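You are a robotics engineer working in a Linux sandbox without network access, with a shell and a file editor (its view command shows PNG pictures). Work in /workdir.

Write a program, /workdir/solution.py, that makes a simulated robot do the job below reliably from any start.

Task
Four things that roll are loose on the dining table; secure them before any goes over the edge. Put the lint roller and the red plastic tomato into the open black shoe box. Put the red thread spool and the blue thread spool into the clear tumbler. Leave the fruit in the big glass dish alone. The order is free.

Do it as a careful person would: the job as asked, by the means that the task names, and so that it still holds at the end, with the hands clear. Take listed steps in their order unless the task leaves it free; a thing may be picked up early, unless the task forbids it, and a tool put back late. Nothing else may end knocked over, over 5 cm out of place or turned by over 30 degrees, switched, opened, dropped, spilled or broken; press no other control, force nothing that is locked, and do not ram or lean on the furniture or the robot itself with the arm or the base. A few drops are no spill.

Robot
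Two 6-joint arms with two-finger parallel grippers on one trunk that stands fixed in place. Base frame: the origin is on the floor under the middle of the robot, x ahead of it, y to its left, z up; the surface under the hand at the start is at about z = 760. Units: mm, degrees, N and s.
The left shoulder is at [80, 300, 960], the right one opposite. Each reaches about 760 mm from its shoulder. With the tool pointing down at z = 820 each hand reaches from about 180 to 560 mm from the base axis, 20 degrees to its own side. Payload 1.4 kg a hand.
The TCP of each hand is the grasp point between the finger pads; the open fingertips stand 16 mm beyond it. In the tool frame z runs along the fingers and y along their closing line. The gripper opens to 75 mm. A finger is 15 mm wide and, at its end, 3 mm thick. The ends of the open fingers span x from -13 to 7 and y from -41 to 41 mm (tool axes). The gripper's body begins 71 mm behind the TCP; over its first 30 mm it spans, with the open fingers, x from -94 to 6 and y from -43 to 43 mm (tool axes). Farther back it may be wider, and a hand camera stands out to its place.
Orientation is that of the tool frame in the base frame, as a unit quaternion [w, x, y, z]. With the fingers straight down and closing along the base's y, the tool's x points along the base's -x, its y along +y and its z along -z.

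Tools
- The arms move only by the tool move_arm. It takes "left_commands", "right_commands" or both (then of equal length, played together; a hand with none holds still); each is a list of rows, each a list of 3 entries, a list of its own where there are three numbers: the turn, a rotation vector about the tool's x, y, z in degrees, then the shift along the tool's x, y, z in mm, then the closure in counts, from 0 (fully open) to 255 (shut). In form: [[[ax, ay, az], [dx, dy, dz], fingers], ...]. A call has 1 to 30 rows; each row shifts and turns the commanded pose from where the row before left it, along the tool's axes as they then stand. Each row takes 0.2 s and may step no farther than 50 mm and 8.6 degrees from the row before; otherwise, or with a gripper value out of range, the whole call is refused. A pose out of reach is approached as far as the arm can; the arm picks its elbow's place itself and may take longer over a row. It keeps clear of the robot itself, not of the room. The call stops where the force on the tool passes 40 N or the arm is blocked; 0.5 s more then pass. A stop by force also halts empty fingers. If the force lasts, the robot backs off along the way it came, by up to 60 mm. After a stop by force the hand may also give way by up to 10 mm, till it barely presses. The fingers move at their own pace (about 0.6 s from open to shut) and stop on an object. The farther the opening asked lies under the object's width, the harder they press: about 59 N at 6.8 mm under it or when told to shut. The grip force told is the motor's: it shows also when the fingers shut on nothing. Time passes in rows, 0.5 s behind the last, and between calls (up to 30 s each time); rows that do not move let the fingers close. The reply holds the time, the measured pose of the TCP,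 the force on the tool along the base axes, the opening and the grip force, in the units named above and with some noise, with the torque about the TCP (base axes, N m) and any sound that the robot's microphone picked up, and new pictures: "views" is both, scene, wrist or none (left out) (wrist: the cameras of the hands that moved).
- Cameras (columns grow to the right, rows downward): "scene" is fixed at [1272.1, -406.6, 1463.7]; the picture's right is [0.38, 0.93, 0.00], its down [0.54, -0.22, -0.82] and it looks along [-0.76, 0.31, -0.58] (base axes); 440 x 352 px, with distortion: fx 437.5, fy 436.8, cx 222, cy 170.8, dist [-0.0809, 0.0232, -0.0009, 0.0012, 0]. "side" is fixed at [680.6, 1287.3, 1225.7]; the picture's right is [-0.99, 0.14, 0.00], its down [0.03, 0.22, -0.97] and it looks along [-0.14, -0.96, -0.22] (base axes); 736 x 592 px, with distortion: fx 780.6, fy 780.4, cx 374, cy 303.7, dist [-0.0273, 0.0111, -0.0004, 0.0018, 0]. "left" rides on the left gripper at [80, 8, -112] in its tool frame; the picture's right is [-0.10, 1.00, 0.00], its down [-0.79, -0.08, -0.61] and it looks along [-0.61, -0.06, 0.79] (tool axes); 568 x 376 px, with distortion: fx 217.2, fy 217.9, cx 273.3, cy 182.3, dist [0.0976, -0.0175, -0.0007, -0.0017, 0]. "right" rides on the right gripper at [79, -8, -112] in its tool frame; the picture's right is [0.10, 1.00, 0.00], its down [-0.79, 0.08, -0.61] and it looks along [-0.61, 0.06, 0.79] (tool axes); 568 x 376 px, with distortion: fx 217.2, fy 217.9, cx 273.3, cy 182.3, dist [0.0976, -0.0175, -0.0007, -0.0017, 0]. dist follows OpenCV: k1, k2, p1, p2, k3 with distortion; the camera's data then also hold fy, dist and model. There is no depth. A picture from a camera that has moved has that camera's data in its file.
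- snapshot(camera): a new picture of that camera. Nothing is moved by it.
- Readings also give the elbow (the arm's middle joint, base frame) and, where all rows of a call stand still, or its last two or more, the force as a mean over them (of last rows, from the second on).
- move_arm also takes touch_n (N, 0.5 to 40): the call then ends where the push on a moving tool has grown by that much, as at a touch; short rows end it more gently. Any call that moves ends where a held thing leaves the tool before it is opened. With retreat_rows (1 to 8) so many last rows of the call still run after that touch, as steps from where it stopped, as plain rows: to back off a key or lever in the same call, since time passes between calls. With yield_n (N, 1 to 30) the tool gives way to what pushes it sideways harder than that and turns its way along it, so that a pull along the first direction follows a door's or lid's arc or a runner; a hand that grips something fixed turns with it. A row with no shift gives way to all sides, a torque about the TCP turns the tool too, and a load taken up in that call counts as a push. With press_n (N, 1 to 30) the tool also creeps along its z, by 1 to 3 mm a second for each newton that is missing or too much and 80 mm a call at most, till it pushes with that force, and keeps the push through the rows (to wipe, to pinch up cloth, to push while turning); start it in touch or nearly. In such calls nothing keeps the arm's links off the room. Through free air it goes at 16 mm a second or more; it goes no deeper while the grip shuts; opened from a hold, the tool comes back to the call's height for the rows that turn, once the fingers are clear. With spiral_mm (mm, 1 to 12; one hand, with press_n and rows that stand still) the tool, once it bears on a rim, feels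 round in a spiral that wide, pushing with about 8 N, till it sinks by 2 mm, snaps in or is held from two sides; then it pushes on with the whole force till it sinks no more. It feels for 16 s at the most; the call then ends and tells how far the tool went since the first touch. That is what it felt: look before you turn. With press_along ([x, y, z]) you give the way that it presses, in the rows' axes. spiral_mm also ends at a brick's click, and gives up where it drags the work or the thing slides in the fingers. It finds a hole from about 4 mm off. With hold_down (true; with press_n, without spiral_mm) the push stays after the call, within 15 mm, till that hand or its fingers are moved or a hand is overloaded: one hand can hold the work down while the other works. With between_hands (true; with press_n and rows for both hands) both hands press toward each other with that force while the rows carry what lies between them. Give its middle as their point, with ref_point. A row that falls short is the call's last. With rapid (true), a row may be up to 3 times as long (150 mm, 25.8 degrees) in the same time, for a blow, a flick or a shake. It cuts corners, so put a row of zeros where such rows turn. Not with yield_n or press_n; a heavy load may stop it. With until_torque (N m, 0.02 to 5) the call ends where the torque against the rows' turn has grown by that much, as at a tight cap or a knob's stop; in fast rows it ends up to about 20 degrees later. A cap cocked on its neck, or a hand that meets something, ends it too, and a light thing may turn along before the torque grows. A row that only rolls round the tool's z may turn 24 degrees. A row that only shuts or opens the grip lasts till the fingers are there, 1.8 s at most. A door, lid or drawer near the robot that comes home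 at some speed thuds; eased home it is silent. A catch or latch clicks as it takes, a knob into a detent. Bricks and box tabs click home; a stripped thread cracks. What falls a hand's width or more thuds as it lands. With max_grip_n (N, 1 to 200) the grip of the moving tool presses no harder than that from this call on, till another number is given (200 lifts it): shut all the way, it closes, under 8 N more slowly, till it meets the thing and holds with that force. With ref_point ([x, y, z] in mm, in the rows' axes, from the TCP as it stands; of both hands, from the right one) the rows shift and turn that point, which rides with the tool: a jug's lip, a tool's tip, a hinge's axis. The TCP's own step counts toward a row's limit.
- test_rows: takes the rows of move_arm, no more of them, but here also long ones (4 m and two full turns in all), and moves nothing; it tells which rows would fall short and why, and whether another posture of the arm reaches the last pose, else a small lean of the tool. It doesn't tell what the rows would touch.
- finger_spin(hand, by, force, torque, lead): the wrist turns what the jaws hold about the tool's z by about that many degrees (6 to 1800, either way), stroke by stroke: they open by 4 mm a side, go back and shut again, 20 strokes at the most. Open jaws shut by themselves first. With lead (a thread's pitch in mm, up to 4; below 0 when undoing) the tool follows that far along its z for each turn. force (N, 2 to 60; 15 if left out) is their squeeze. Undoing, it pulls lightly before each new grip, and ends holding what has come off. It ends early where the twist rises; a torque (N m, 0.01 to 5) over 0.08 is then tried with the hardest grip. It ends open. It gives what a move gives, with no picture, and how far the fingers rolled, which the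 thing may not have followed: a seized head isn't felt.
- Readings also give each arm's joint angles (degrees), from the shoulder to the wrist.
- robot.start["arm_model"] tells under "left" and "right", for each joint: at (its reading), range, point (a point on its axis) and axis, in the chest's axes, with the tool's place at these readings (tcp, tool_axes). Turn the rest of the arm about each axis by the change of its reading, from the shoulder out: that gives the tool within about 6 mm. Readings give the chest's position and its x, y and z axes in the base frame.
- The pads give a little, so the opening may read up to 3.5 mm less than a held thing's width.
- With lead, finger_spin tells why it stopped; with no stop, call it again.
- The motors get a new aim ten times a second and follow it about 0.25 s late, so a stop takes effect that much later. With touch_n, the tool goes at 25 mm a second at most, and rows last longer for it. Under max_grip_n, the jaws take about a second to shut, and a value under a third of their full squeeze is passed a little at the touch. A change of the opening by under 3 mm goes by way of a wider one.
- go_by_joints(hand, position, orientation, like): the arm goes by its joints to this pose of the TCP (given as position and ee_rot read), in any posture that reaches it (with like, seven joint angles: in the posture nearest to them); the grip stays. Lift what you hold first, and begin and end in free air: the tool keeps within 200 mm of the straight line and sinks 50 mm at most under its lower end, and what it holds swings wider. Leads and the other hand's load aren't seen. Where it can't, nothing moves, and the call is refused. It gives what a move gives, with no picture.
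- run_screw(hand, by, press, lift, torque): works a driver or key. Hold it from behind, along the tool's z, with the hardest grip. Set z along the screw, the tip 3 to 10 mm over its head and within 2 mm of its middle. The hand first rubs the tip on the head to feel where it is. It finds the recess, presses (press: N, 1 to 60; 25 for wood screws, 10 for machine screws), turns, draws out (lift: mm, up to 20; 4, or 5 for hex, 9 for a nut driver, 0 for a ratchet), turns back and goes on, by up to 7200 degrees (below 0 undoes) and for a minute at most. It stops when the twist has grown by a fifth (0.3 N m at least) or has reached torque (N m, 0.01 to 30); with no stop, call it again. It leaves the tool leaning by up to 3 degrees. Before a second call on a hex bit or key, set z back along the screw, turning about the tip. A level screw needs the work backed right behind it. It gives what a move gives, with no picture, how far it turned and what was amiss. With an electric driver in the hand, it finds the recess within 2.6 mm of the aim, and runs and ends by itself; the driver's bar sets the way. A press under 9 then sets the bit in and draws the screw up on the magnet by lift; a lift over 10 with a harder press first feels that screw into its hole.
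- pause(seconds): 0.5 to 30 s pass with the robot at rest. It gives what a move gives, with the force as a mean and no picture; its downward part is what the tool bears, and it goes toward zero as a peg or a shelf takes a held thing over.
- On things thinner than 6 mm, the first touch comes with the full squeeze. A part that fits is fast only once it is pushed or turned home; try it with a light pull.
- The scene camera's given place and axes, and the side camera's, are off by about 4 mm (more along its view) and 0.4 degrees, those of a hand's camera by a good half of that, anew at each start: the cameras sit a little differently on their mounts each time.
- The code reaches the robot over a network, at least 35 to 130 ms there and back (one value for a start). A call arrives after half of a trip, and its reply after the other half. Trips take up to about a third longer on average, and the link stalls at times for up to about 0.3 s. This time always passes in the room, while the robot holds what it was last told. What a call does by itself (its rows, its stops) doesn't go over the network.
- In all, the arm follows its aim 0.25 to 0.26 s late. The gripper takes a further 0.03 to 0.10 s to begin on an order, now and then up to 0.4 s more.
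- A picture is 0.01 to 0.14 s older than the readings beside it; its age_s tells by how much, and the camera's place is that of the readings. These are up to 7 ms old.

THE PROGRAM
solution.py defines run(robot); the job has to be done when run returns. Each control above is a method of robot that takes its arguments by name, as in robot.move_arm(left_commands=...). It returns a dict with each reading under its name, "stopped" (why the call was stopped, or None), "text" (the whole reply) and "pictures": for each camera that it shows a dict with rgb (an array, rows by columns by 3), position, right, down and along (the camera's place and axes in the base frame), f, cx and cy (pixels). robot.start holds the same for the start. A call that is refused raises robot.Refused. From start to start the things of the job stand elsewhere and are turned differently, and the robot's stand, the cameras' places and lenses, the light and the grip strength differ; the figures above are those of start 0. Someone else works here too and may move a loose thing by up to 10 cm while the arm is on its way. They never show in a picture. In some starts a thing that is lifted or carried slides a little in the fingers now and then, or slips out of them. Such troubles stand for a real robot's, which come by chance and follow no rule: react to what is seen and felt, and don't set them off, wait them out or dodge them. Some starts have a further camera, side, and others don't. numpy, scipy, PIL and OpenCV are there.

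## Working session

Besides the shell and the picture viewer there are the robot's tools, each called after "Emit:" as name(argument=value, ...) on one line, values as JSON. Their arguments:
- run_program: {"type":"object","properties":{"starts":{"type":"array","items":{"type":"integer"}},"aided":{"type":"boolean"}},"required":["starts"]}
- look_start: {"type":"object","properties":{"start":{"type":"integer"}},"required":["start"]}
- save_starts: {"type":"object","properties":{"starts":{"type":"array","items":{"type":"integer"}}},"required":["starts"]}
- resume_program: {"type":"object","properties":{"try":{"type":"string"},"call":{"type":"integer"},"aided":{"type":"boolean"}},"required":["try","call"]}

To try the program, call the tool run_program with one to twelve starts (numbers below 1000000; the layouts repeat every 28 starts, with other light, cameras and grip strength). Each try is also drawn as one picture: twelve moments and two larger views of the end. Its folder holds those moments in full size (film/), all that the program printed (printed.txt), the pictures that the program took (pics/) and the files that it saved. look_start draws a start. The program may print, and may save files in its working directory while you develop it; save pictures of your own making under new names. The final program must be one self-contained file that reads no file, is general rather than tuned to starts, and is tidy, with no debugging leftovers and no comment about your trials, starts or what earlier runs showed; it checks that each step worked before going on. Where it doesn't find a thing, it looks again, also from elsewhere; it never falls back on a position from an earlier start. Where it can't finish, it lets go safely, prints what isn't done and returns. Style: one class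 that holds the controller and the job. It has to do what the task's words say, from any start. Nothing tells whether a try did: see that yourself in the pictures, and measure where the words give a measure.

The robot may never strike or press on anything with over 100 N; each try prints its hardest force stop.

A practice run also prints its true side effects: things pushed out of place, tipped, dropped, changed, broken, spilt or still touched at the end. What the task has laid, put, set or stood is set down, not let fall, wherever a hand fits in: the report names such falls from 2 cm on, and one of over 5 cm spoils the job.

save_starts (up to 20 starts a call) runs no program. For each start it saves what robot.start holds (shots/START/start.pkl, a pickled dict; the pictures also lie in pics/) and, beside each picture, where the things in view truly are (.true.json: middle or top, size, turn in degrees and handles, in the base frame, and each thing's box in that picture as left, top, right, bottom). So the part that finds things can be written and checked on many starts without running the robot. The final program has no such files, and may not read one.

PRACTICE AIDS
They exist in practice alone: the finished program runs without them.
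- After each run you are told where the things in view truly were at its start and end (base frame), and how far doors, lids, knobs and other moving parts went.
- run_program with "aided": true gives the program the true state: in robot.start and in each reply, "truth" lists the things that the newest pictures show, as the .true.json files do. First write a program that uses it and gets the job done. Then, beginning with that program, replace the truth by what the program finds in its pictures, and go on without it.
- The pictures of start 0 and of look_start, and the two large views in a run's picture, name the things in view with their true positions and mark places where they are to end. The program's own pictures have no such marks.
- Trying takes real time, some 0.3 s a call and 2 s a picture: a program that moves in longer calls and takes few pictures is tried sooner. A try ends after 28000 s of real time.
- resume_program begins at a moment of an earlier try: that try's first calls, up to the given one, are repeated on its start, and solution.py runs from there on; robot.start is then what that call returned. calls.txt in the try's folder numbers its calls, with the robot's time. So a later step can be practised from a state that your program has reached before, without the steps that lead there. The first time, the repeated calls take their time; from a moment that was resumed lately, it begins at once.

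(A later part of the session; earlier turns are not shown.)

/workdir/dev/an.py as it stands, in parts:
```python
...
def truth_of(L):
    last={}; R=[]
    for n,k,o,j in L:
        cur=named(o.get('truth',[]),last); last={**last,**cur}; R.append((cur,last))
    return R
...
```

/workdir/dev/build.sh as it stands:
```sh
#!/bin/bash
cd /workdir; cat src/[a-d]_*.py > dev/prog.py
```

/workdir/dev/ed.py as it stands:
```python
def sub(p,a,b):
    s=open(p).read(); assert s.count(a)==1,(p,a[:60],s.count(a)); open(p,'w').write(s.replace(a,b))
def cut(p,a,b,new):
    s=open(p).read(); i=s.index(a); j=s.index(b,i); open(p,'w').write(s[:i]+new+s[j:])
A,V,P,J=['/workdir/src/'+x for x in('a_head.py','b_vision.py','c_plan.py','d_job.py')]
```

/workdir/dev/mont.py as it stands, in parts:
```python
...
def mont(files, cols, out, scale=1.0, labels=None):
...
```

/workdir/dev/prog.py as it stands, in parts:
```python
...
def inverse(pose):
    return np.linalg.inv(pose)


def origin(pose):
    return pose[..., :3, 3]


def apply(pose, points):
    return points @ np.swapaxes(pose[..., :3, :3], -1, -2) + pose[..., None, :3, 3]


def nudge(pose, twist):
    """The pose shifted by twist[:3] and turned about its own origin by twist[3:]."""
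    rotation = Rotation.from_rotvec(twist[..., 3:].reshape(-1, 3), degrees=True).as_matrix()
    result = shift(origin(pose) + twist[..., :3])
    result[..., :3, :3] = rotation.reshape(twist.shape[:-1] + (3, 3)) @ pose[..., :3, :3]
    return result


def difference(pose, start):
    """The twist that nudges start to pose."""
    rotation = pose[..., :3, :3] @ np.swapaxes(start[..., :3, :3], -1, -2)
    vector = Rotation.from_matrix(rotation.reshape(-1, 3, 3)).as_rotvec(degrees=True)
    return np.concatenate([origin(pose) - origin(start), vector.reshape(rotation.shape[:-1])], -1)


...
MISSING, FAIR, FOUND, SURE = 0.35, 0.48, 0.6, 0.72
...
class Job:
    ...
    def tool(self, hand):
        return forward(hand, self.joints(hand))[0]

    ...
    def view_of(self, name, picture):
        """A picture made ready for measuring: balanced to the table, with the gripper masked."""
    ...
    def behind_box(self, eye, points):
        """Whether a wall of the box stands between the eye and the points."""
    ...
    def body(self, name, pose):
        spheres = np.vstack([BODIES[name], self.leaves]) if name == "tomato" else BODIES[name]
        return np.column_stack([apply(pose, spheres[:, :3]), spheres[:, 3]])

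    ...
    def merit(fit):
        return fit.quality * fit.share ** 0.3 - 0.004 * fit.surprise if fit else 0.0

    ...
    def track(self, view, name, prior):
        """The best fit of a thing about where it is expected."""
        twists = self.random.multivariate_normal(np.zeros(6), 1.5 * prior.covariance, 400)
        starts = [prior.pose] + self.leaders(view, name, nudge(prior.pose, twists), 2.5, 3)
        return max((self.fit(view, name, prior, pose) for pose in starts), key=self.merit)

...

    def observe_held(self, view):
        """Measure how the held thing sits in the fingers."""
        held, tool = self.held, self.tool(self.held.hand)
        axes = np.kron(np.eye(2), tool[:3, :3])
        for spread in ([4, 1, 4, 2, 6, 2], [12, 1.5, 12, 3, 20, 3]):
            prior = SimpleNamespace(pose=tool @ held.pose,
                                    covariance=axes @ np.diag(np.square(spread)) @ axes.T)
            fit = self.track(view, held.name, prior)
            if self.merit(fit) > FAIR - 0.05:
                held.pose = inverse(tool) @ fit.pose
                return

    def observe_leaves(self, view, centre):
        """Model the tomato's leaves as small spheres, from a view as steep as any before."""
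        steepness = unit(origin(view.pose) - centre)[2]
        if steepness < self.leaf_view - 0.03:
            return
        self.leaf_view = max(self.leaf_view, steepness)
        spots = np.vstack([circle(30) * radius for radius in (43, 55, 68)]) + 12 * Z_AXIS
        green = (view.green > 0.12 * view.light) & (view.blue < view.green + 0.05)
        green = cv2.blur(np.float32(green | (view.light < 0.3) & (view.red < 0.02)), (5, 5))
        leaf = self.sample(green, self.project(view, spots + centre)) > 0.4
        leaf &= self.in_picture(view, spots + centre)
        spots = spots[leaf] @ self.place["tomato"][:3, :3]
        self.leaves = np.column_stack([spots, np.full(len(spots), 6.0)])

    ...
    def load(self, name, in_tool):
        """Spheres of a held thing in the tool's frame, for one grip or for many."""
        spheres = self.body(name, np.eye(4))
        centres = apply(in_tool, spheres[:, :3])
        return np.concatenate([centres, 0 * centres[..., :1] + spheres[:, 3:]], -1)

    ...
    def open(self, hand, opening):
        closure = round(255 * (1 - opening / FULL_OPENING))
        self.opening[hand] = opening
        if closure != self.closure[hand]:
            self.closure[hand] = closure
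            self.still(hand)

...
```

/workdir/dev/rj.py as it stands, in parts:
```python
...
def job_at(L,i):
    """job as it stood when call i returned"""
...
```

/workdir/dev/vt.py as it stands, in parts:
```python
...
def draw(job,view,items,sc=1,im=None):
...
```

View /workdir/dev/m1.png

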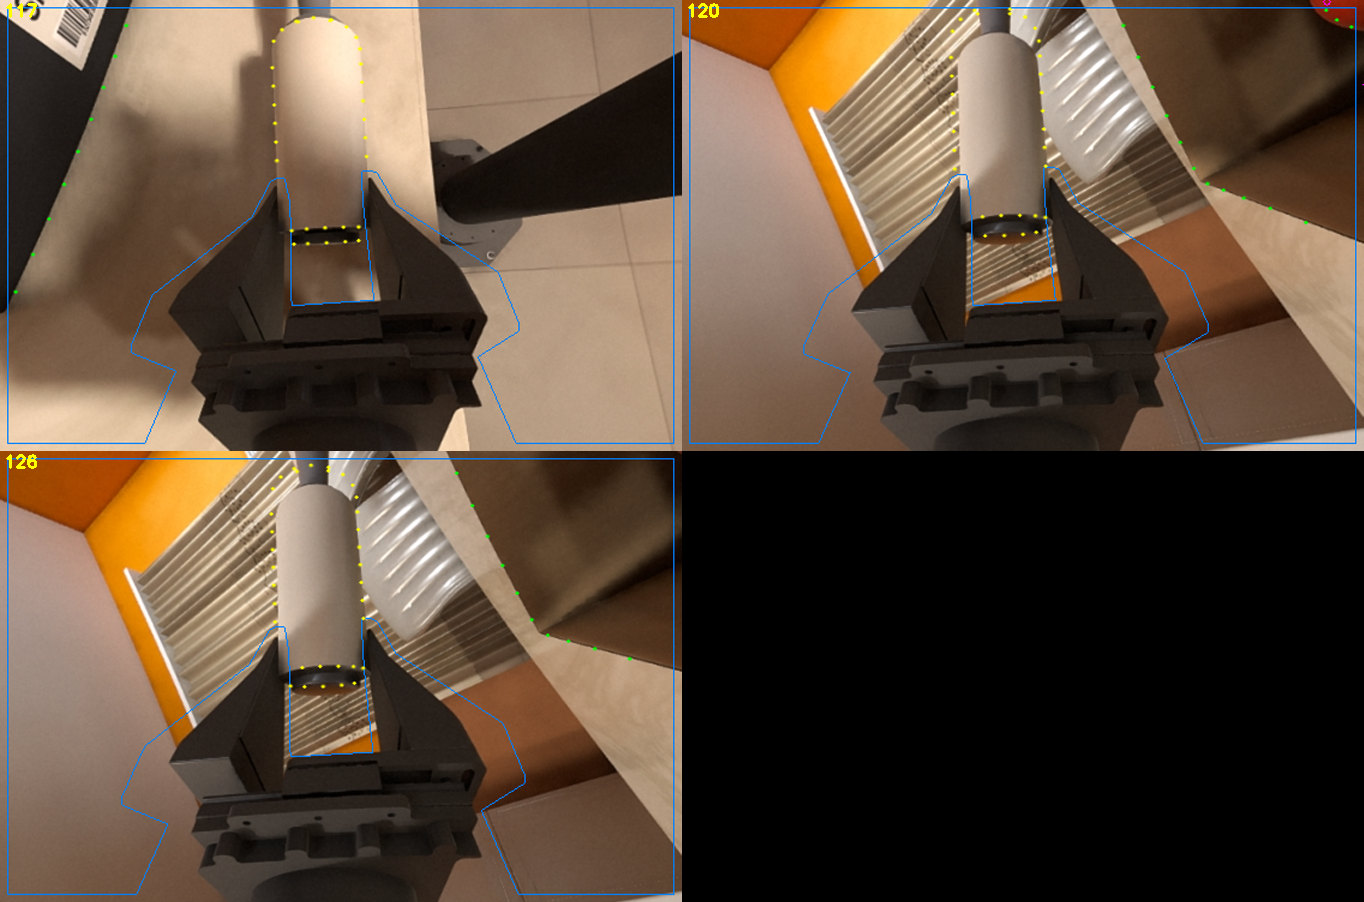

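```bash
cd /workdir/dev; export OMP_NUM_THREADS=1; cat > tmp.py <<'E'
from rj import *
L=pickle.load(open('/workdir/runs/007_start17/log.pkl','rb'))
for i in (131,132,133):
    print(i,L[i][1]['left_commands'][-1],[l for l in L[i][2]['text'].split('\n') if not l.startswith(('right','chest','left_'))], L[i][2]['left_position'], origin(L[i][3]['command']['left']))
for d in sorted(glob.glob('/workdir/runs/00[67]*')):
    L=pickle.load(open(d+'/log.pkl','rb')); R=truth_of(L); print(d[-12:])
    for i,(n,k,o,j) in enumerate(L):
        if 'out of reach' in o['text']: print('   reach',i,[l for l in o['text'].split('\n') if 'reach' in l])
        if j and j['held'] and j['held']['name']=='lint roller' and 'lint roller' in R[i][0] and n=='move_arm' and len(list(k.values())[0])>1:
            job=job_at(L,i); T=job.tool(job.held.hand); t=R[i][0]['lint roller']
            c=apply(inverse(T),np.array([t['centre']],float))[0]
            print('  ',i,'true in tool',c.round(),'est',origin(job.held.pose).round(),'g',(-T[2,:3]).round(1),'w',o[job.held.hand+'_gripper_width'])
E
python3 tmp.py 2>&1 | cut -c1-400
```

```text
131 [[-0.06047468383937549, 0.01678134767544783, 0.010086965981823438], [-0.46129113675192457, 0.48341061553969666, 6.761020990123029], 255] ['time_s: 288.1', "left joints allow a turn about the tool's z of: [230.0, -10.0]"] [463.7, 71.4, 817.2] [458.7  72.4 799.3]
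132 [[0, 0, 0], [0, 0, 0], 31] ['time_s: 289.5', "left hand out of reach, approached as far as the arm can: row 1 (row 1: the arm can't take that pose from this posture; short by 0.0 mm and 3.0 degrees)", "left joints allow a turn about the tool's z of: [230.0, -10.0]"] [464.3, 71.9, 818.0] [458.7  72.4 799.3]
133 [[0, 0, 0], [0, 0, 0], 31] ['time_s: 290.3', "left joints allow a turn about the tool's z of: [230.0, -10.0]"] [464.3, 71.9, 817.9] [464.3  71.9 818. ]
s/006_start0
   15 true in tool [33.  4. 13.] est [31.  1. 10.] g [-0.2 -0.1  1. ] w 48.8
   17 true in tool [36.  1. 20.] est [31. -0.  9.] g [-0.1  0.7  0.7] w 48.6
   20 true in tool [36. -3. 19.] est [37. -0. 14.] g [-0.2  0.7  0.7] w 48.6
   21 true in tool [34. -4. 20.] est [37. -0. 14.] g [-0.1  0.7  0.7] w 48.6
   22 true in tool [33. -3. 20.] est [37. -0. 14.] g [-0.1  0.7  0.7] w 48.6
   23 true in tool [34. -3. 20.] est [37. -0. 14.] g [-0.1  0.7  0.7] w 48.6
   25 true in tool [32. -4. 21.] est [34. -1. 21.] g [-0.1  0.7  0.7] w 48.6
   26 true in tool [33. -2. 21.] est [34. -1. 21.] g [-0.1  0.7  0.7] w 48.6
   27 true in tool [31. -2. 22.] est [34. -1. 21.] g [-0.1  0.7  0.7] w 48.6
   28 true in tool [33. -2. 22.] est [34. -1. 21.] g [-0.1  0.7  0.7] w 48.6
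   29 true in tool [32. -1. 21.] est [34. -1. 21.] g [-0.2  0.7  0.7] w 48.6
s/006_start1
   101 true in tool [28. -1.  4.] est [33.  0.  2.] g [-0.   0.1  1. ] w 48.8
   103 true in tool [20. -1. 10.] est [32. -1.  4.] g [ 0.3 -0.9  0.4] w 48.8
   105 true in tool [27.  3.  7.] est [32.  1.  2.] g [ 0.3 -0.8  0.4] w 48.8
   108 true in tool [25.  0.  8.] est [32.  0.  2.] g [ 0.3 -0.8  0.5] w 48.8
   109 true in tool [24.  4.  8.] est [32.  0.  2.] g [ 0.4 -0.6  0.7] w 48.8
   110 true in tool [23.  3.  8.] est [32.  0.  2.] g [ 0.4 -0.6  0.7] w 48.8
   111 true in tool [25.  2.  8.] est [32.  0.  2.] g [ 0.4 -0.6  0.7] w 48.8
   113 true in tool [21.  4. 10.] est [32.  0.  2.] g [ 0.4 -0.6  0.7] w 48.8
   114 true in tool [22.  3. 11.] est [32.  0.  2.] g [ 0.4 -0.6  0.7] w 48.8
/007_start10
   115 true in tool [-24.  -1.  13.] est [-24.   0.  11.] g [0.5 0.1 0.9] w 48.7
   117 true in tool [-24.  -1.  13.] est [-25.   0.  11.] g [ 0.7 -0.5  0.5] w 48.7
   120 true in tool [-25.  -4.  13.] est [-26.   1.  13.] g [ 0.7 -0.4  0.5] w 48.7
   121 true in tool [-25.  -3.  13.] est [-26.   1.  13.] g [ 0.7 -0.4  0.6] w 48.7
   122 true in tool [-24.  -3.  13.] est [-26.   1.  13.] g [ 0.7 -0.4  0.6] w 48.7
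   123 true in tool [-24.  -3.  13.] est [-26.   1.  13.] g [ 0.7 -0.4  0.6] w 48.7
   124 true in tool [-25.  -3.  13.] est [-26.   1.  13.] g [ 0.7 -0.4  0.6] w 48.7
   125 true in tool [-24.  -2.  14.] est [-26.   1.  13.] g [ 0.7 -0.4  0.6] w 48.7
   127 true in tool [-26.  -3.  14.] est [-33.   1.   2.] g [ 0.7 -0.4  0.6] w 48.7
   128 true in tool [-24.  -4.  15.] est [-33.   1.   2.] g [ 0.7 -0.4  0.6] w 48.7
   129 true in tool [-25.  -5.  14.] est [-33.   1.   2.] g [ 0.7 -0.4  0.6] w 48.7
/007_start17
   116 true in tool [65. -0. 70.] est [61.  0. 64.] g [-0.7 -0.1  0.7] w 49.3
   118 true in tool [53. -0. 83.] est [61.  1. 65.] g [0.5 0.9 0. ] w 48.7
   121 true in tool [51. -2. 83.] est [61. -1. 70.] g [0.5 0.9 0. ] w 48.7
   122 true in tool [49. -4. 83.] est [61. -1. 70.] g [0.5 0.9 0.1] w 48.7
   123 true in tool [55. -1. 85.] est [61. -1. 70.] g [0.5 0.9 0. ] w 48.7
   124 true in tool [52. -1. 83.] est [61. -1. 70.] g [0.5 0.9 0.1] w 48.7
   127 true in tool [52. -1. 84.] est [59. -1. 73.] g [0.5 0.9 0.1] w 48.7
   128 true in tool [49. -3. 83.] est [59. -1. 73.] g [0.5 0.9 0.1] w 48.7
   129 true in tool [55. -1. 84.] est [59. -1. 73.] g [0.5 0.9 0.1] w 48.7
   130 true in tool [49. -2. 89.] est [59. -1. 73.] g [-0.7 -0.   0.7] w 48.7
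   131 true in tool [53. -6. 84.] est [59. -1. 73.] g [-0.7 -0.   0.7] w 48.7
   reach 132 ["left hand out of reach, approached as far as the arm can: row 1 (row 1: the arm can't take that pose from this posture; short by 0.0 mm and 3.0 degrees)"]
   150 true in tool [ 66.  -3. -40.] est [ 64.   0. -40.] g [ 0.5 -0.   0.9] w 48.7
   152 true in tool [ 70.  -2. -37.] est [ 66.  -2. -42.] g [0.7 0.6 0.4] w 48.7
   155 true in tool [ 72.  -4. -38.] est [ 68.  -2. -36.] g [0.6 0.6 0.4] w 48.7
   156 true in tool [ 72.  -1. -36.] est [ 68.  -2. -36.] g [0.6 0.7 0.4] w 48.7
   158 true in tool [ 68.  -4. -36.] est [ 68.  -2. -37.] g [0.7 0.7 0.4] w 48.7
   159 true in tool [ 69.  -4. -37.] est [ 68.  -2. -37.] g [0.7 0.7 0.4] w 48.7
   160 true in tool [ 69.  -2. -36.] est [ 68.  -2. -37.] g [0.7 0.6 0.4] w 48.7
s/007_start2
   113 true in tool [-64.   2.  28.] est [-63.   0.  25.] g [ 0.4 -0.1  0.9] w 49.0
   115 true in tool [-66.   1.  28.] est [-63.  -0.  25.] g [0.4 0.7 0.5] w 49.0
   118 true in tool [-66.   0.  30.] est [-64.   0.  25.] g [0.4 0.7 0.5] w 49.0
   119 true in tool [-67.   0.  30.] est [-64.   0.  25.] g [0.4 0.6 0.7] w 49.0
   121 true in tool [-67.   1.  30.] est [-63.   0.  25.] g [0.4 0.6 0.7] w 49.0
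   122 true in tool [-67.   1.  29.] est [-63.   0.  25.] g [0.4 0.6 0.7] w 49.0
   123 true in tool [-67.   1.  30.] est [-63.   0.  25.] g [0.4 0.6 0.7] w 49.0
   124 true in tool [-67.   2.  30.] est [-63.   0.  25.] g [0.4 0.6 0.7] w 49.0
   125 true in tool [-66.   2.  30.] est [-63.   0.  25.] g [0.4 0.6 0.7] w 49.0
s/007_start3
   109 true in tool [62. 10. 42.] est [72.  0. -1.] g [ 0.  -0.2  1. ] w 0.0
   125 true in tool [84.  5. -1.] est [83.  0. -3.] g [ 0.1 -0.2  1. ] w 49.0
   127 true in tool [89.  3. -4.] est [82. -1. -3.] g [ 0.6 -0.8  0.2] w 49.0
   130 true in tool [92.  5. -6.] est [82.  0. -3.] g [ 0.6 -0.8  0.2] w 49.0
   131 true in tool [94.  6. -7.] est [82.  0. -3.] g [ 0.5 -0.8  0.2] w 49.0
   132 true in tool [93.  5. -6.] est [82.  0. -3.] g [ 0.5 -0.8  0.1] w 49.0
   133 true in tool [93.  6. -7.] est [82.  0. -3.] g [ 0.5 -0.8  0.2] w 49.0
   135 true in tool [90.  4. -4.] est [84.  1. -3.] g [ 0.5 -0.8  0.1] w 49.0
   136 true in tool [91.  3. -5.] est [84.  1. -3.] g [ 0.5 -0.8  0.1] w 49.0
   137 true in tool [91.  3. -4.] est [84.  1. -3.] g [ 0.5 -0.8  0.2] w 49.0
s/007_start4
   74 true in tool [-52.   9.  16.] est [-52.   0.  14.] g [ 0.3 -0.   1. ] w 49.0
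   76 true in tool [-49. -10.  20.] est [-52.   1.  14.] g [0.2 0.5 0.9] w 49.0
   79 true in tool [-51. -11.  18.] est [-53.  -0.  15.] g [0.2 0.4 0.9] w 49.0
   80 true in tool [-53. -10.  16.] est [-53.  -0.  15.] g [0.1 0.3 0.9] w 49.0
   82 true in tool [-54.  -9.  17.] est [-52.  -0.  14.] g [0.1 0.3 0.9] w 49.0
s/007_start7
   66 true in tool [34. 11. 22.] est [25.  0. 15.] g [-0.4 -0.1  0.9] w 48.9
   68 true in tool [20. -8. 27.] est [28. -0. 14.] g [0.1 0.7 0.7] w 48.9
   69 true in tool [ 25. -10.  26.] est [28. -0. 14.] g [-0.2  0.7  0.7] w 48.9
   72 true in tool [ 26. -13.  26.] est [26. -0. 13.] g [-0.2  0.7  0.7] w 48.9
   73 true in tool [ 26. -14.  25.] est [26. -0. 13.] g [-0.2  0.7  0.7] w 48.9
   74 true in tool [ 26. -14.  25.] est [26. -0. 13.] g [-0.2  0.7  0.7] w 48.9
   76 true in tool [25. -9. 24.] est [26. -1. 14.] g [-0.2  0.7  0.7] w 48.9
```

```bash
cd /workdir/dev; export OMP_NUM_THREADS=1; cat > h1.py <<'E'
from rj import *
import warnings; warnings.simplefilter('ignore')
ims=[];lab=[]
which=sys.argv[1]; show=eval(sys.argv[3]) if len(sys.argv)>3 else []
for d in sorted(glob.glob(f'/workdir/runs/{sys.argv[2]}*')):
    try: L=pickle.load(open(d+'/log.pkl','rb'))
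    except Exception: continue
    R=truth_of(L); print(d[-12:]); prev=None; white=None
    for i,(n,k,o,j) in enumerate(L):
        if not(j and j['held']): prev=None; continue
        if which in j['held']['name'] and j['held']['hand'] in o.get('pictures',{}):
            job=job_at(L,i); h=job.held.hand
            j0=job_at(L,0); j0.view_of(h,L[0][2]['pictures'][h]); job.white=j0.white
            if prev is not None: job.held.pose=prev
            v=job.view_of(h,o['pictures'][h]); T=job.tool(h); b=job.held.pose
            M=[]; tr=job.track
            def spy(*a):
                f=tr(*a); M.append(f'{job.merit(f):.2f}/{f.quality:.2f}/{f.surprise:.0f}' if f else 'none'); return f
            job.track=spy
            job.observe_held(v); prev=job.held.pose
            t=R[i][0].get(job.held.name); c=apply(inverse(T),np.array([t['centre']],float))[0].round() if t else None
            print('  ',i,'true',c,'was',origin(b).round(),'now',origin(prev).round(),f'ang {np.degrees(np.arctan2(prev[2,2],prev[0,2])):.0f}',M)
            if (int(d.split('start')[1]),i) in show: ims.append(draw(job,v,[(job.held.name,T@prev,(0,255,255),'')])); lab.append(i)
if ims: mont(ims,2,'m1.png',1.2,lab)
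E
python3 h1.py roller 007
```

```text
/007_start10
   116 true [-24.  -1.  13.] was [-24.   0.  11.] now [-25.   0.  11.] ang -27 ['0.73/0.79/0']
   119 true [-24.  -0.  13.] was [-25.   0.  11.] now [-26.   1.  13.] ang -27 ['0.69/0.75/1']
   126 true [-24.  -3.  13.] was [-26.   1.  13.] now [-34.   1.   4.] ang -35 ['none', '0.70/0.98/1']
/007_start17
   117 true [65. -0. 70.] was [61.  0. 64.] now [61.  1. 65.] ang -136 ['0.73/0.86/1']
   120 true [53. -1. 83.] was [61.  1. 65.] now [61. -1. 70.] ang -135 ['0.62/0.74/3']
   126 true [52. -1. 83.] was [61. -1. 70.] now [53. -1. 79.] ang -132 ['0.68/0.82/8']
   151 true [ 67.  -3. -41.] was [ 64.   0. -40.] now [ 66.  -2. -41.] ang 148 ['0.68/0.91/2']
   154 true [ 70.  -2. -36.] was [ 66.  -2. -41.] now [ 68.  -2. -37.] ang 151 ['0.66/0.88/2']
   157 true [ 71.  -2. -36.] was [ 68.  -2. -37.] now [ 68.  -2. -37.] ang 151 ['0.67/0.90/0']
s/007_start2
   114 true [-64.   3.  27.] was [-63.   0.  25.] now [-63.  -0.  26.] ang -37 ['0.76/0.82/7']
   117 true [-66.   1.  28.] was [-63.  -0.  26.] now [-63.   0.  25.] ang -21 ['0.66/0.76/7']
   120 true [-67.   1.  30.] was [-63.   0.  25.] now [-62.   0.  26.] ang -34 ['0.78/0.90/5']
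s/007_start3
   126 true [84.  5. -1.] was [83.  0. -3.] now [82. -1. -3.] ang 175 ['0.72/0.97/0']
   129 true [90.  3. -4.] was [82. -1. -3.] now [82.  0. -3.] ang 176 ['0.58/0.77/1']
   134 true [93.  5. -7.] was [82.  0. -3.] now [84.  1. -3.] ang 175 ['0.53/0.84/0']
s/007_start4
   75 true [-52.   9.  15.] was [-52.   0.  14.] now [-52.   1.  14.] ang -16 ['0.72/0.78/1']
   78 true [-49. -11.  19.] was [-52.   1.  14.] now [-53.   0.  15.] ang -13 ['0.69/0.75/1']
   81 true [-53. -10.  17.] was [-53.   0.  15.] now [-52.  -0.  14.] ang -15 ['0.68/0.74/1']
s/007_start7
   67 true [34. 11. 22.] was [25.  0. 15.] now [28. -0. 14.] ang -159 ['0.70/0.92/1']
   71 true [26. -9. 26.] was [28. -0. 14.] now [26. -1. 14.] ang -158 ['0.65/0.89/0']
   75 true [ 27. -13.  25.] was [26. -1. 14.] now [26. -1. 14.] ang -157 ['0.66/0.90/0']
```

```bash
cd /workdir/dev; export OMP_NUM_THREADS=1; cat > e1.py <<'E'
from ed import *
cut(V,'    def observe_held(self','    def observe_leaves','''    def observe_held(self, view):
        """Measure how the held thing sits in the fingers, where it may have slid or swung."""
        held, tool = self.held, self.tool(self.held.hand)
        pose, best = tool @ held.pose, FAIR - 0.05
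        axes = difference(tool @ nudge(np.eye(4), np.eye(6)) @ held.pose, pose)
        for spread in ([3, 1, 3, 1.5, 4, 1.5], [10, 1.5, 10, 2, 16, 2]):
            covariance = axes.T @ np.diag(np.square(spread)) @ axes
            fit = self.track(view, held.name, SimpleNamespace(pose=pose, covariance=covariance))
            if self.merit(fit) > best:
                held.pose, best = inverse(tool) @ fit.pose, self.merit(fit) + 0.02

''')
E
python3 e1.py; ./build.sh; python3 h1.py roller 007 "[(10,119),(10,126),(17,120),(2,117),(2,120),(3,134)]"
```

```text
/007_start10
   116 true [-24.  -1.  13.] was [-24.   0.  11.] now [-25.   0.  11.] ang -27 ['0.72/0.79/0', '0.73/0.79/0']
   119 true [-24.  -0.  13.] was [-25.   0.  11.] now [-26.   1.  13.] ang -27 ['0.69/0.75/1', '0.69/0.75/0']
   126 true [-24.  -3.  13.] was [-26.   1.  13.] now [-26.   1.  13.] ang -27 ['none', '0.40/0.65/5']
/007_start17
   117 true [65. -0. 70.] was [61.  0. 64.] now [61.  1. 65.] ang -136 ['0.73/0.86/1', '0.73/0.86/0']
   120 true [53. -1. 83.] was [61.  1. 65.] now [49. -1. 78.] ang -128 ['0.64/0.77/5', '0.68/0.78/1']
   126 true [52. -1. 83.] was [49. -1. 78.] now [50. -1. 78.] ang -129 ['0.74/0.84/0', '0.73/0.83/0']
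   151 true [ 67.  -3. -41.] was [ 64.   0. -40.] now [ 66.  -2. -42.] ang 148 ['0.68/0.91/2', '0.68/0.82/2']
   154 true [ 70.  -2. -36.] was [ 66.  -2. -42.] now [ 58.  -2. -58.] ang 138 ['0.65/0.86/1', '0.68/0.78/1']
   157 true [ 71.  -2. -36.] was [ 58.  -2. -58.] now [ 59.  -8. -55.] ang 140 ['0.67/0.83/6', '0.60/0.74/1']
s/007_start2
   114 true [-64.   3.  27.] was [-63.   0.  25.] now [-63.  -0.  25.] ang -21 ['0.67/0.74/0', '0.68/0.73/3']
   117 true [-66.   1.  28.] was [-63.  -0.  25.] now [-64.   0.  25.] ang -21 ['0.72/0.79/0', '0.72/0.78/0']
   120 true [-67.   1.  30.] was [-64.   0.  25.] now [-60.   2.  43.] ang -42 ['0.72/0.85/1', '0.81/0.88/4']
s/007_start3
   126 true [84.  5. -1.] was [83.  0. -3.] now [82. -1. -3.] ang 175 ['0.71/0.97/0', '0.72/0.97/0']
   129 true [90.  3. -4.] was [82. -1. -3.] now [80.  1.  0.] ang -180 ['0.58/0.81/4', '0.58/0.80/1']
   134 true [93.  5. -7.] was [80.  1.  0.] now [83.  2.  3.] ang 179 ['0.52/0.83/3', '0.50/0.74/10']
s/007_start4
   75 true [-52.   9.  15.] was [-52.   0.  14.] now [-52.   1.  14.] ang -16 ['0.72/0.78/0', '0.72/0.78/0']
   78 true [-49. -11.  19.] was [-52.   1.  14.] now [-53.  -0.  15.] ang -13 ['0.68/0.75/2', '0.67/0.73/1']
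   81 true [-53. -10.  17.] was [-53.  -0.  15.] now [-52.  -0.  14.] ang -15 ['0.69/0.75/1', '0.68/0.74/0']
s/007_start7
   67 true [34. 11. 22.] was [25.  0. 15.] now [26. -0. 14.] ang -156 ['0.68/0.95/0', '0.68/0.95/0']
   71 true [26. -9. 26.] was [26. -0. 14.] now [25. -0. 14.] ang -156 ['0.65/0.89/0', '0.64/0.88/0']
   75 true [ 27. -13.  25.] was [25. -0. 14.] now [25. -1. 14.] ang -156 ['0.67/0.92/0', '0.66/0.90/0']
```

View /workdir/dev/m1.png

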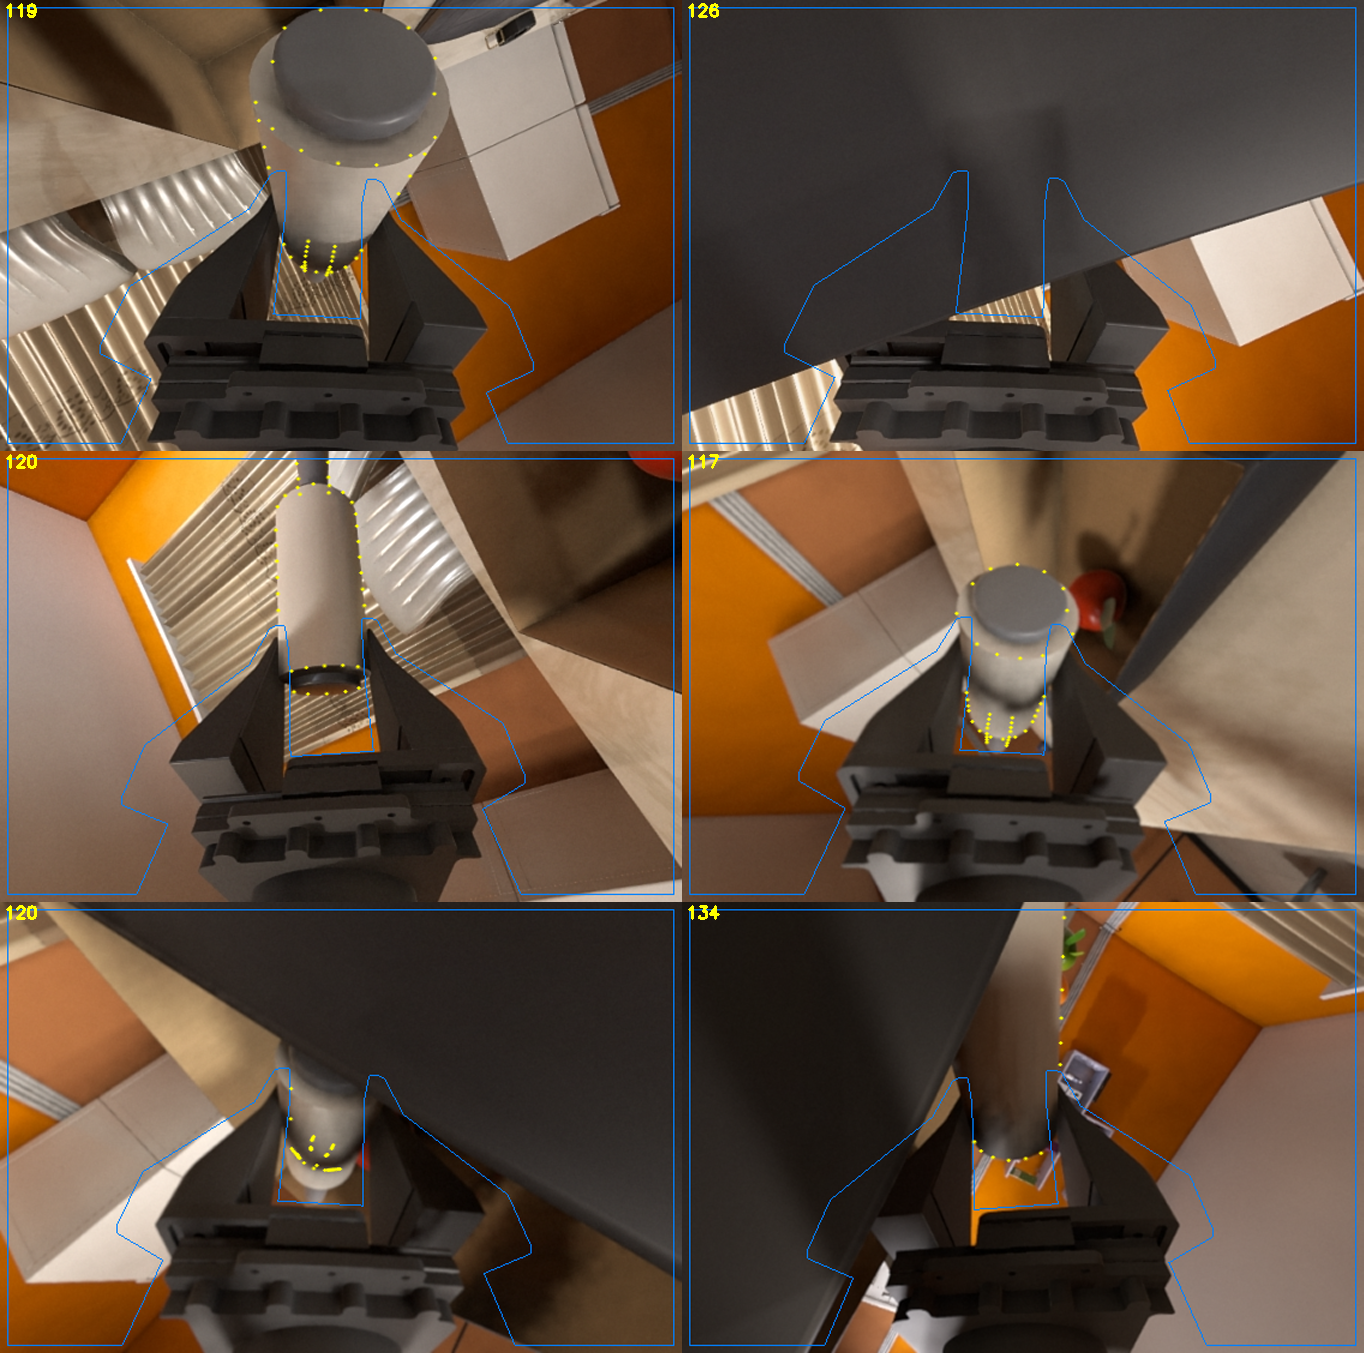

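```bash
cd /workdir/dev; export OMP_NUM_THREADS=1; cat > e1.py <<'E'
from ed import *
cut(V,'    def observe_held(self','    def observe_leaves','''    def observe_held(self, view):
        """Measure how the held thing sits in the fingers, where it may have slid or swung."""
        held, tool = self.held, self.tool(self.held.hand)
        pose, best = tool @ held.pose, FAIR
        if self.behind_box(origin(view.pose), self.body(held.name, pose)[:, :3]).any():
            return
        axes = difference(tool @ nudge(np.eye(4), np.eye(6)) @ held.pose, pose)
        for spread in ([3, 1, 3, 1.5, 4, 1.5], [10, 1.5, 10, 2, 14, 2]):
            covariance = axes.T @ np.diag(np.square(spread)) @ axes
            fit = self.track(view, held.name, SimpleNamespace(pose=pose, covariance=covariance))
            if fit and fit.quality - 0.006 * fit.surprise > best:
                held.pose, best = inverse(tool) @ fit.pose, fit.quality + 0.02 - 0.006 * fit.surprise

''')
E
python3 e1.py; ./build.sh; python3 h1.py roller 00[67]; python3 h1.py tomato 007 | head -40;  python3 h1.py spool 007 | head -60
```

```text
s/006_start0
   16 true [33.  4. 13.] was [31.  1. 10.] now [31. -0.  9.] ang -169 ['0.67/0.88/1', '0.68/0.88/0']
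   19 true [36.  1. 19.] was [31. -0.  9.] now [34. -1. 19.] ang -166 ['0.68/0.89/7', '0.72/0.91/1']
   24 true [35. -3. 20.] was [34. -1. 19.] now [34. -2. 19.] ang -166 ['0.72/0.89/0', '0.72/0.89/0']
s/006_start1
   102 true [28. -1.  4.] was [33.  0.  2.] now [33. -1.  2.] ang 180 ['0.66/0.83/1', '0.66/0.81/1']
   104 true [19. -1. 11.] was [33. -1.  2.] now [32.  1.  2.] ang 180 ['0.71/0.90/1', '0.71/0.90/1']
   106 true [27.  3.  7.] was [32.  1.  2.] now [32.  0.  2.] ang -180 ['0.68/0.85/0', '0.67/0.83/0']
   112 true [25.  2.  8.] was [32.  0.  2.] now [32.  0.  2.] ang -180 []
/007_start10
   116 true [-24.  -1.  13.] was [-24.   0.  11.] now [-25.   0.  11.] ang -27 ['0.72/0.79/0', '0.73/0.79/0']
   119 true [-24.  -0.  13.] was [-25.   0.  11.] now [-26.   1.  13.] ang -27 ['0.69/0.75/1', '0.69/0.75/0']
   126 true [-24.  -3.  13.] was [-26.   1.  13.] now [-26.   1.  13.] ang -27 []
/007_start17
   117 true [65. -0. 70.] was [61.  0. 64.] now [61.  1. 65.] ang -136 ['0.73/0.86/1', '0.73/0.86/0']
   120 true [53. -1. 83.] was [61.  1. 65.] now [50. -1. 77.] ang -129 ['0.64/0.77/5', '0.69/0.78/1']
   126 true [52. -1. 83.] was [50. -1. 77.] now [50. -1. 78.] ang -129 ['0.74/0.83/0', '0.75/0.85/0']
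   151 true [ 67.  -3. -41.] was [ 64.   0. -40.] now [ 66.  -2. -42.] ang 148 ['0.68/0.91/2', '0.68/0.90/1']
   154 true [ 70.  -2. -36.] was [ 66.  -2. -42.] now [ 68.  -2. -36.] ang 151 ['0.65/0.86/1', '0.71/0.79/3']
   157 true [ 71.  -2. -36.] was [ 68.  -2. -36.] now [ 68.  -2. -37.] ang 151 ['0.67/0.90/0', '0.67/0.90/0']
s/007_start2
   114 true [-64.   3.  27.] was [-63.   0.  25.] now [-50.   3.  28.] ang -34 ['0.67/0.74/0', '0.70/0.80/4']
   117 true [-66.   1.  28.] was [-50.   3.  28.] now [-51.   0.  17.] ang -32 ['0.67/0.74/1', '0.72/0.83/2']
   120 true [-67.   1.  30.] was [-51.   0.  17.] now [-60.   0.  25.] ang -34 ['0.67/0.79/2', '0.76/0.91/1']
s/007_start3
   126 true [84.  5. -1.] was [83.  0. -3.] now [82. -1. -3.] ang 175 ['0.71/0.97/0', '0.72/0.97/0']
   129 true [90.  3. -4.] was [82. -1. -3.] now [80.  1.  0.] ang -180 ['0.58/0.81/4', '0.60/0.81/1']
   134 true [93.  5. -7.] was [80.  1.  0.] now [80.  1.  0.] ang -180 []
s/007_start4
   75 true [-52.   9.  15.] was [-52.   0.  14.] now [-52.   1.  14.] ang -16 ['0.72/0.78/0', '0.72/0.78/0']
   78 true [-49. -11.  19.] was [-52.   1.  14.] now [-53.  -0.  15.] ang -13 ['0.68/0.75/2', '0.68/0.74/0']
   81 true [-53. -10.  17.] was [-53.  -0.  15.] now [-52.  -0.  14.] ang -15 ['0.69/0.75/1', '0.68/0.74/0']
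s/007_start7
   67 true [34. 11. 22.] was [25.  0. 15.] now [26. -0. 14.] ang -156 ['0.68/0.95/0', '0.68/0.95/0']
   71 true [26. -9. 26.] was [26. -0. 14.] now [25. -0. 14.] ang -156 ['0.65/0.89/0', '0.64/0.88/0']
   75 true [ 27. -13.  25.] was [25. -0. 14.] now [25. -1. 14.] ang -156 ['0.67/0.92/0', '0.66/0.90/0']
/007_start10
   145 true [ 28. -16.  -1.] was [-5.  0.  7.] now [-7. -1.  8.] ang -83 ['0.61/0.68/1', '0.62/0.69/0']
   149 true [ 12. -10.   3.] was [-7. -1.  8.] now [-8. -1.  8.] ang -83 ['0.60/0.67/0', '0.61/0.65/3']
   152 true [10. -2. -0.] was [-8. -1.  8.] now [-8. -1.  8.] ang -83 ['0.62/0.68/0', '0.63/0.66/3']
   194 true [-12.  -1.  10.] was [0. 0. 4.] now [0. 0. 4.] ang -146 []
   198 true [-1. -6.  9.] was [0. 0. 4.] now [-19.  -2.  31.] ang -144 ['0.39/0.49/7', '0.51/0.58/9']
   201 true [-5. -6. 10.] was [-19.  -2.  31.] now [-29.  -1.  54.] ang -146 ['0.56/0.60/3', '0.63/0.65/5']
   204 true [-11.  -2.   8.] was [-29.  -1.  54.] now [-29.  -1.  54.] ang -146 []
   209 true [-6. -5. 10.] was [-29.  -1.  54.] now [-29.  -1.  55.] ang -147 ['0.63/0.63/0', '0.64/0.64/0']
   212 true [-11.  -3.   8.] was [-29.  -1.  55.] now [-29.  -1.  55.] ang -147 []
   217 true [-6. -7. 10.] was [-29.  -1.  55.] now [-30.  -1.  57.] ang -147 ['0.66/0.66/0', '0.65/0.65/0']
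   224 true [-11.  -4.   8.] was [-30.  -1.  57.] now [-30.  -1.  57.] ang -147 []
   229 true [-9. -5.  6.] was [-30.  -1.  57.] now [-28.  -2.  52.] ang -146 ['0.62/0.62/1', '0.63/0.63/0']
   234 true [-11.  -4.   4.] was [-28.  -2.  52.] now [-28.  -1.  52.] ang -146 ['0.59/0.64/0', '0.61/0.65/0']
   239 true [-10.  -8.   4.] was [-28.  -1.  52.] now [-28.  -1.  52.] ang -146 ['0.58/0.59/0', '0.59/0.59/0']
   246 true [-10.  -5.   4.] was [-28.  -1.  52.] now [-30.   1.  51.] ang -145 ['0.59/0.61/1', '0.60/0.61/0']
   251 true [-9. -5.  5.] was [-30.   1.  51.] now [-29.  -0.  52.] ang -146 ['0.59/0.61/0', '0.60/0.61/0']
   258 true [-11.  -4.   3.] was [-29.  -0.  52.] now [-32.   1.  57.] ang -146 ['0.62/0.66/1', '0.66/0.68/0']
/007_start17
   90 true [ 16.   6. -12.] was [1. 0. 8.] now [-3. -2. 15.] ang -131 ['0.69/0.76/1', '0.77/0.84/1']
   93 true [19.  7. -5.] was [-3. -2. 15.] now [-1. -1. 10.] ang -131 ['0.69/0.77/1', '0.69/0.76/0']
   96 true [16.  6. -6.] was [-1. -1. 10.] now [-1. -1. 10.] ang -131 []
s/007_start2
   86 true [ 14. -18.  -8.] was [-3.  0.  4.] now [-8. -3. 10.] ang -108 ['0.74/0.85/7', '0.77/0.87/4']
   89 true [ 13. -11. -14.] was [-8. -3. 10.] now [-9. -4.  9.] ang -108 ['0.82/0.91/0', '0.83/0.91/0']
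   93 true [ 15. -12. -13.] was [-9. -4.  9.] now [-9. -4.  9.] ang -108 []
s/007_start3
   83 true [-28.  -1.   8.] was [-2.  0.  5.] now [-1. -1.  5.] ang -119 ['0.76/0.86/1', '0.77/0.88/1']
   86 true [-27.   3.  11.] was [-1. -1.  5.] now [-0. -2.  5.] ang -119 ['0.76/0.87/0', '0.77/0.87/0']
   89 true [-28.   3.  10.] was [-0. -2.  5.] now [-0. -2.  5.] ang -119 []
s/007_start4
   99 true [  1. -18. -10.] was [-2.  0.  6.] now [-4. -1.  8.] ang -103 ['0.79/0.88/1', '0.79/0.89/0']
   102 true [15. -3. -4.] was [-4. -1.  8.] now [-4.  0. 10.] ang -104 ['0.76/0.84/1', '0.77/0.85/0']
   105 true [13.  3. -6.] was [-4.  0. 10.] now [-3.  1.  7.] ang -103 ['0.77/0.85/0', '0.77/0.86/0']
s/007_start7
   91 true [22. -7. -4.] was [-2.  0.  4.] now [-3. -2.  4.] ang -96 ['0.65/0.72/2', '0.63/0.72/2']
   94 true [22. -4. -6.] was [-3. -2.  4.] now [-4. -3.  5.] ang -96 ['0.60/0.68/0', '0.61/0.69/0']
   101 true [19.  0. -9.] was [-4. -3.  5.] now [-4. -3.  5.] ang -96 []
/007_start10
   62 true [-1. -4. 12.] was [-5.  0. 10.] now [-5.  0.  9.] ang -78 ['0.76/0.99/0', '0.77/0.99/0']
   65 true [-5. -4. 10.] was [-5.  0.  9.] now [-6.  0.  9.] ang -78 ['0.73/0.95/0', '0.73/0.95/0']
   68 true [-5. -5.  9.] was [-6.  0.  9.] now [-7.  0.  9.] ang -78 ['0.73/0.95/0', '0.73/0.95/0']
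   93 true [ 8. -1.  7.] was [5. 0. 9.] now [4. 0. 7.] ang -143 ['0.76/0.98/1', '0.77/0.99/0']
   96 true [ 6. -2.  5.] was [4. 0. 7.] now [4. 1. 6.] ang -143 ['0.76/0.98/0', '0.75/0.90/0']
   99 true [ 7. -0.  5.] was [4. 1. 6.] now [ 2.  1. 10.] ang -141 ['0.75/0.95/1', '0.75/0.93/0']
/007_start17
   22 true [-0. -2.  9.] was [1. 0. 9.] now [-1.  0.  9.] ang -120 ['0.72/0.91/0', '0.72/0.91/0']
   25 true [ 2. -1.  7.] was [-1.  0.  9.] now [3. 0. 2.] ang -115 ['0.66/0.84/1', '0.68/0.87/1']
   28 true [ 1. -4.  8.] was [3. 0. 2.] now [ 3. -0.  1.] ang -114 ['0.68/0.86/0', '0.68/0.86/0']
   62 true [-2.  0. 13.] was [-6.  0. 11.] now [-6. -1. 10.] ang -66 ['0.44/0.50/1', '0.44/0.51/1']
   65 true [-8. -2. 11.] was [-6. -1. 10.] now [-7. -1. 10.] ang -67 ['0.81/0.95/0', '0.81/0.97/0']
   68 true [-8. -4. 11.] was [-7. -1. 10.] now [-7. -1. 10.] ang -67 ['0.80/0.93/0', '0.81/0.94/0']
s/007_start2
   24 true [ 2. -4.  9.] was [2. 0. 8.] now [ 1.  2. 10.] ang -124 ['0.65/0.81/2', '0.67/0.82/1']
   31 true [ 2. -3.  6.] was [ 1.  2. 10.] now [2. 1. 9.] ang -124 ['0.74/0.90/0', '0.75/0.92/0']
   34 true [ 1. -1.  6.] was [2. 1. 9.] now [3. 1. 7.] ang -123 ['0.67/0.85/0', '0.69/0.87/0']
   60 true [-0.  4. 13.] was [-4.  0. 11.] now [-6. -0. 11.] ang -74 ['0.71/0.90/0', '0.71/0.91/0']
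   63 true [-7. -4. 13.] was [-6. -0. 11.] now [-6.  1. 12.] ang -74 ['0.68/0.81/2', '0.68/0.81/2']
   66 true [-7. -4. 11.] was [-6.  1. 12.] now [-5.  2. 13.] ang -76 ['0.72/0.85/0', '0.71/0.83/0']
s/007_start3
   30 true [-5.  1. 16.] was [ 1.  0. 11.] now [ 0. -0. 12.] ang -114 ['0.61/0.78/0', '0.61/0.77/0']
   33 true [-1.  6. 19.] was [ 0. -0. 12.] now [ 0. -0. 12.] ang -114 ['0.66/0.84/0', '0.67/0.85/0']
   36 true [-4.  1. 18.] was [ 0. -0. 12.] now [ 0.  0. 12.] ang -113 ['0.73/0.93/0', '0.74/0.94/0']
   53 true [-17.  -3.  15.] was [-2.  0. 12.] now [-4.  0. 12.] ang -98 ['0.78/0.99/0', '0.78/0.99/0']
   56 true [-8.  3. 20.] was [-4.  0. 12.] now [-5. -1. 12.] ang -97 ['0.75/0.98/0', '0.75/0.98/0']
   59 true [-10.   4.  19.] was [-5. -1. 12.] now [-4. -1. 11.] ang -98 ['0.76/0.96/0', '0.76/0.97/0']
s/007_start4
   21 true [-5.  5. 10.] was [-3.  0.  9.] now [-4.  1. 10.] ang -83 ['0.70/0.91/0', '0.70/0.92/0']
   24 true [-3. -0. 11.] was [-4.  1. 10.] now [-5.  0. 11.] ang -84 ['0.72/0.95/0', '0.73/0.95/0']
   27 true [-7. -2. 10.] was [-5.  0. 11.] now [-5.  0. 11.] ang -84 ['0.74/0.95/0', '0.74/0.95/0']
   49 true [-6.  5. 11.] was [-4.  0. 11.] now [-6.  1. 12.] ang -81 ['0.71/0.92/1', '0.74/0.88/1']
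   52 true [-7. -5. 15.] was [-6.  1. 12.] now [-7. -0. 13.] ang -81 ['0.74/0.94/1', '0.76/0.93/1']
   55 true [-10.  -4.  14.] was [-7. -0. 13.] now [-8. -0. 14.] ang -82 ['0.75/0.95/0', '0.76/0.94/0']
s/007_start7
   20 true [-15.  -9.  10.] was [-4.  0. 11.] now [-4.  1. 12.] ang -74 ['0.76/0.95/0', '0.77/0.96/0']
   23 true [-13. -16.  15.] was [-4.  1. 12.] now [-4.  0. 12.] ang -74 ['0.77/0.96/0', '0.77/0.96/0']
   26 true [-11. -18.  11.] was [-4.  0. 12.] now [-5.  0. 12.] ang -74 ['0.74/0.96/0', '0.75/0.96/0']
   44 true [-16. -14.   7.] was [-4.  0. 10.] now [-4.  1. 11.] ang -76 ['0.73/0.95/1', '0.74/0.96/0']
   47 true [-7. 16. 12.] was [-4.  1. 11.] now [-4.  0. 10.] ang -76 ['0.77/0.98/0', '0.77/0.98/0']
   50 true [-8. 18. 11.] was [-4.  0. 10.] now [-4.  0. 10.] ang -76 ['0.76/0.99/0', '0.76/0.99/0']
```

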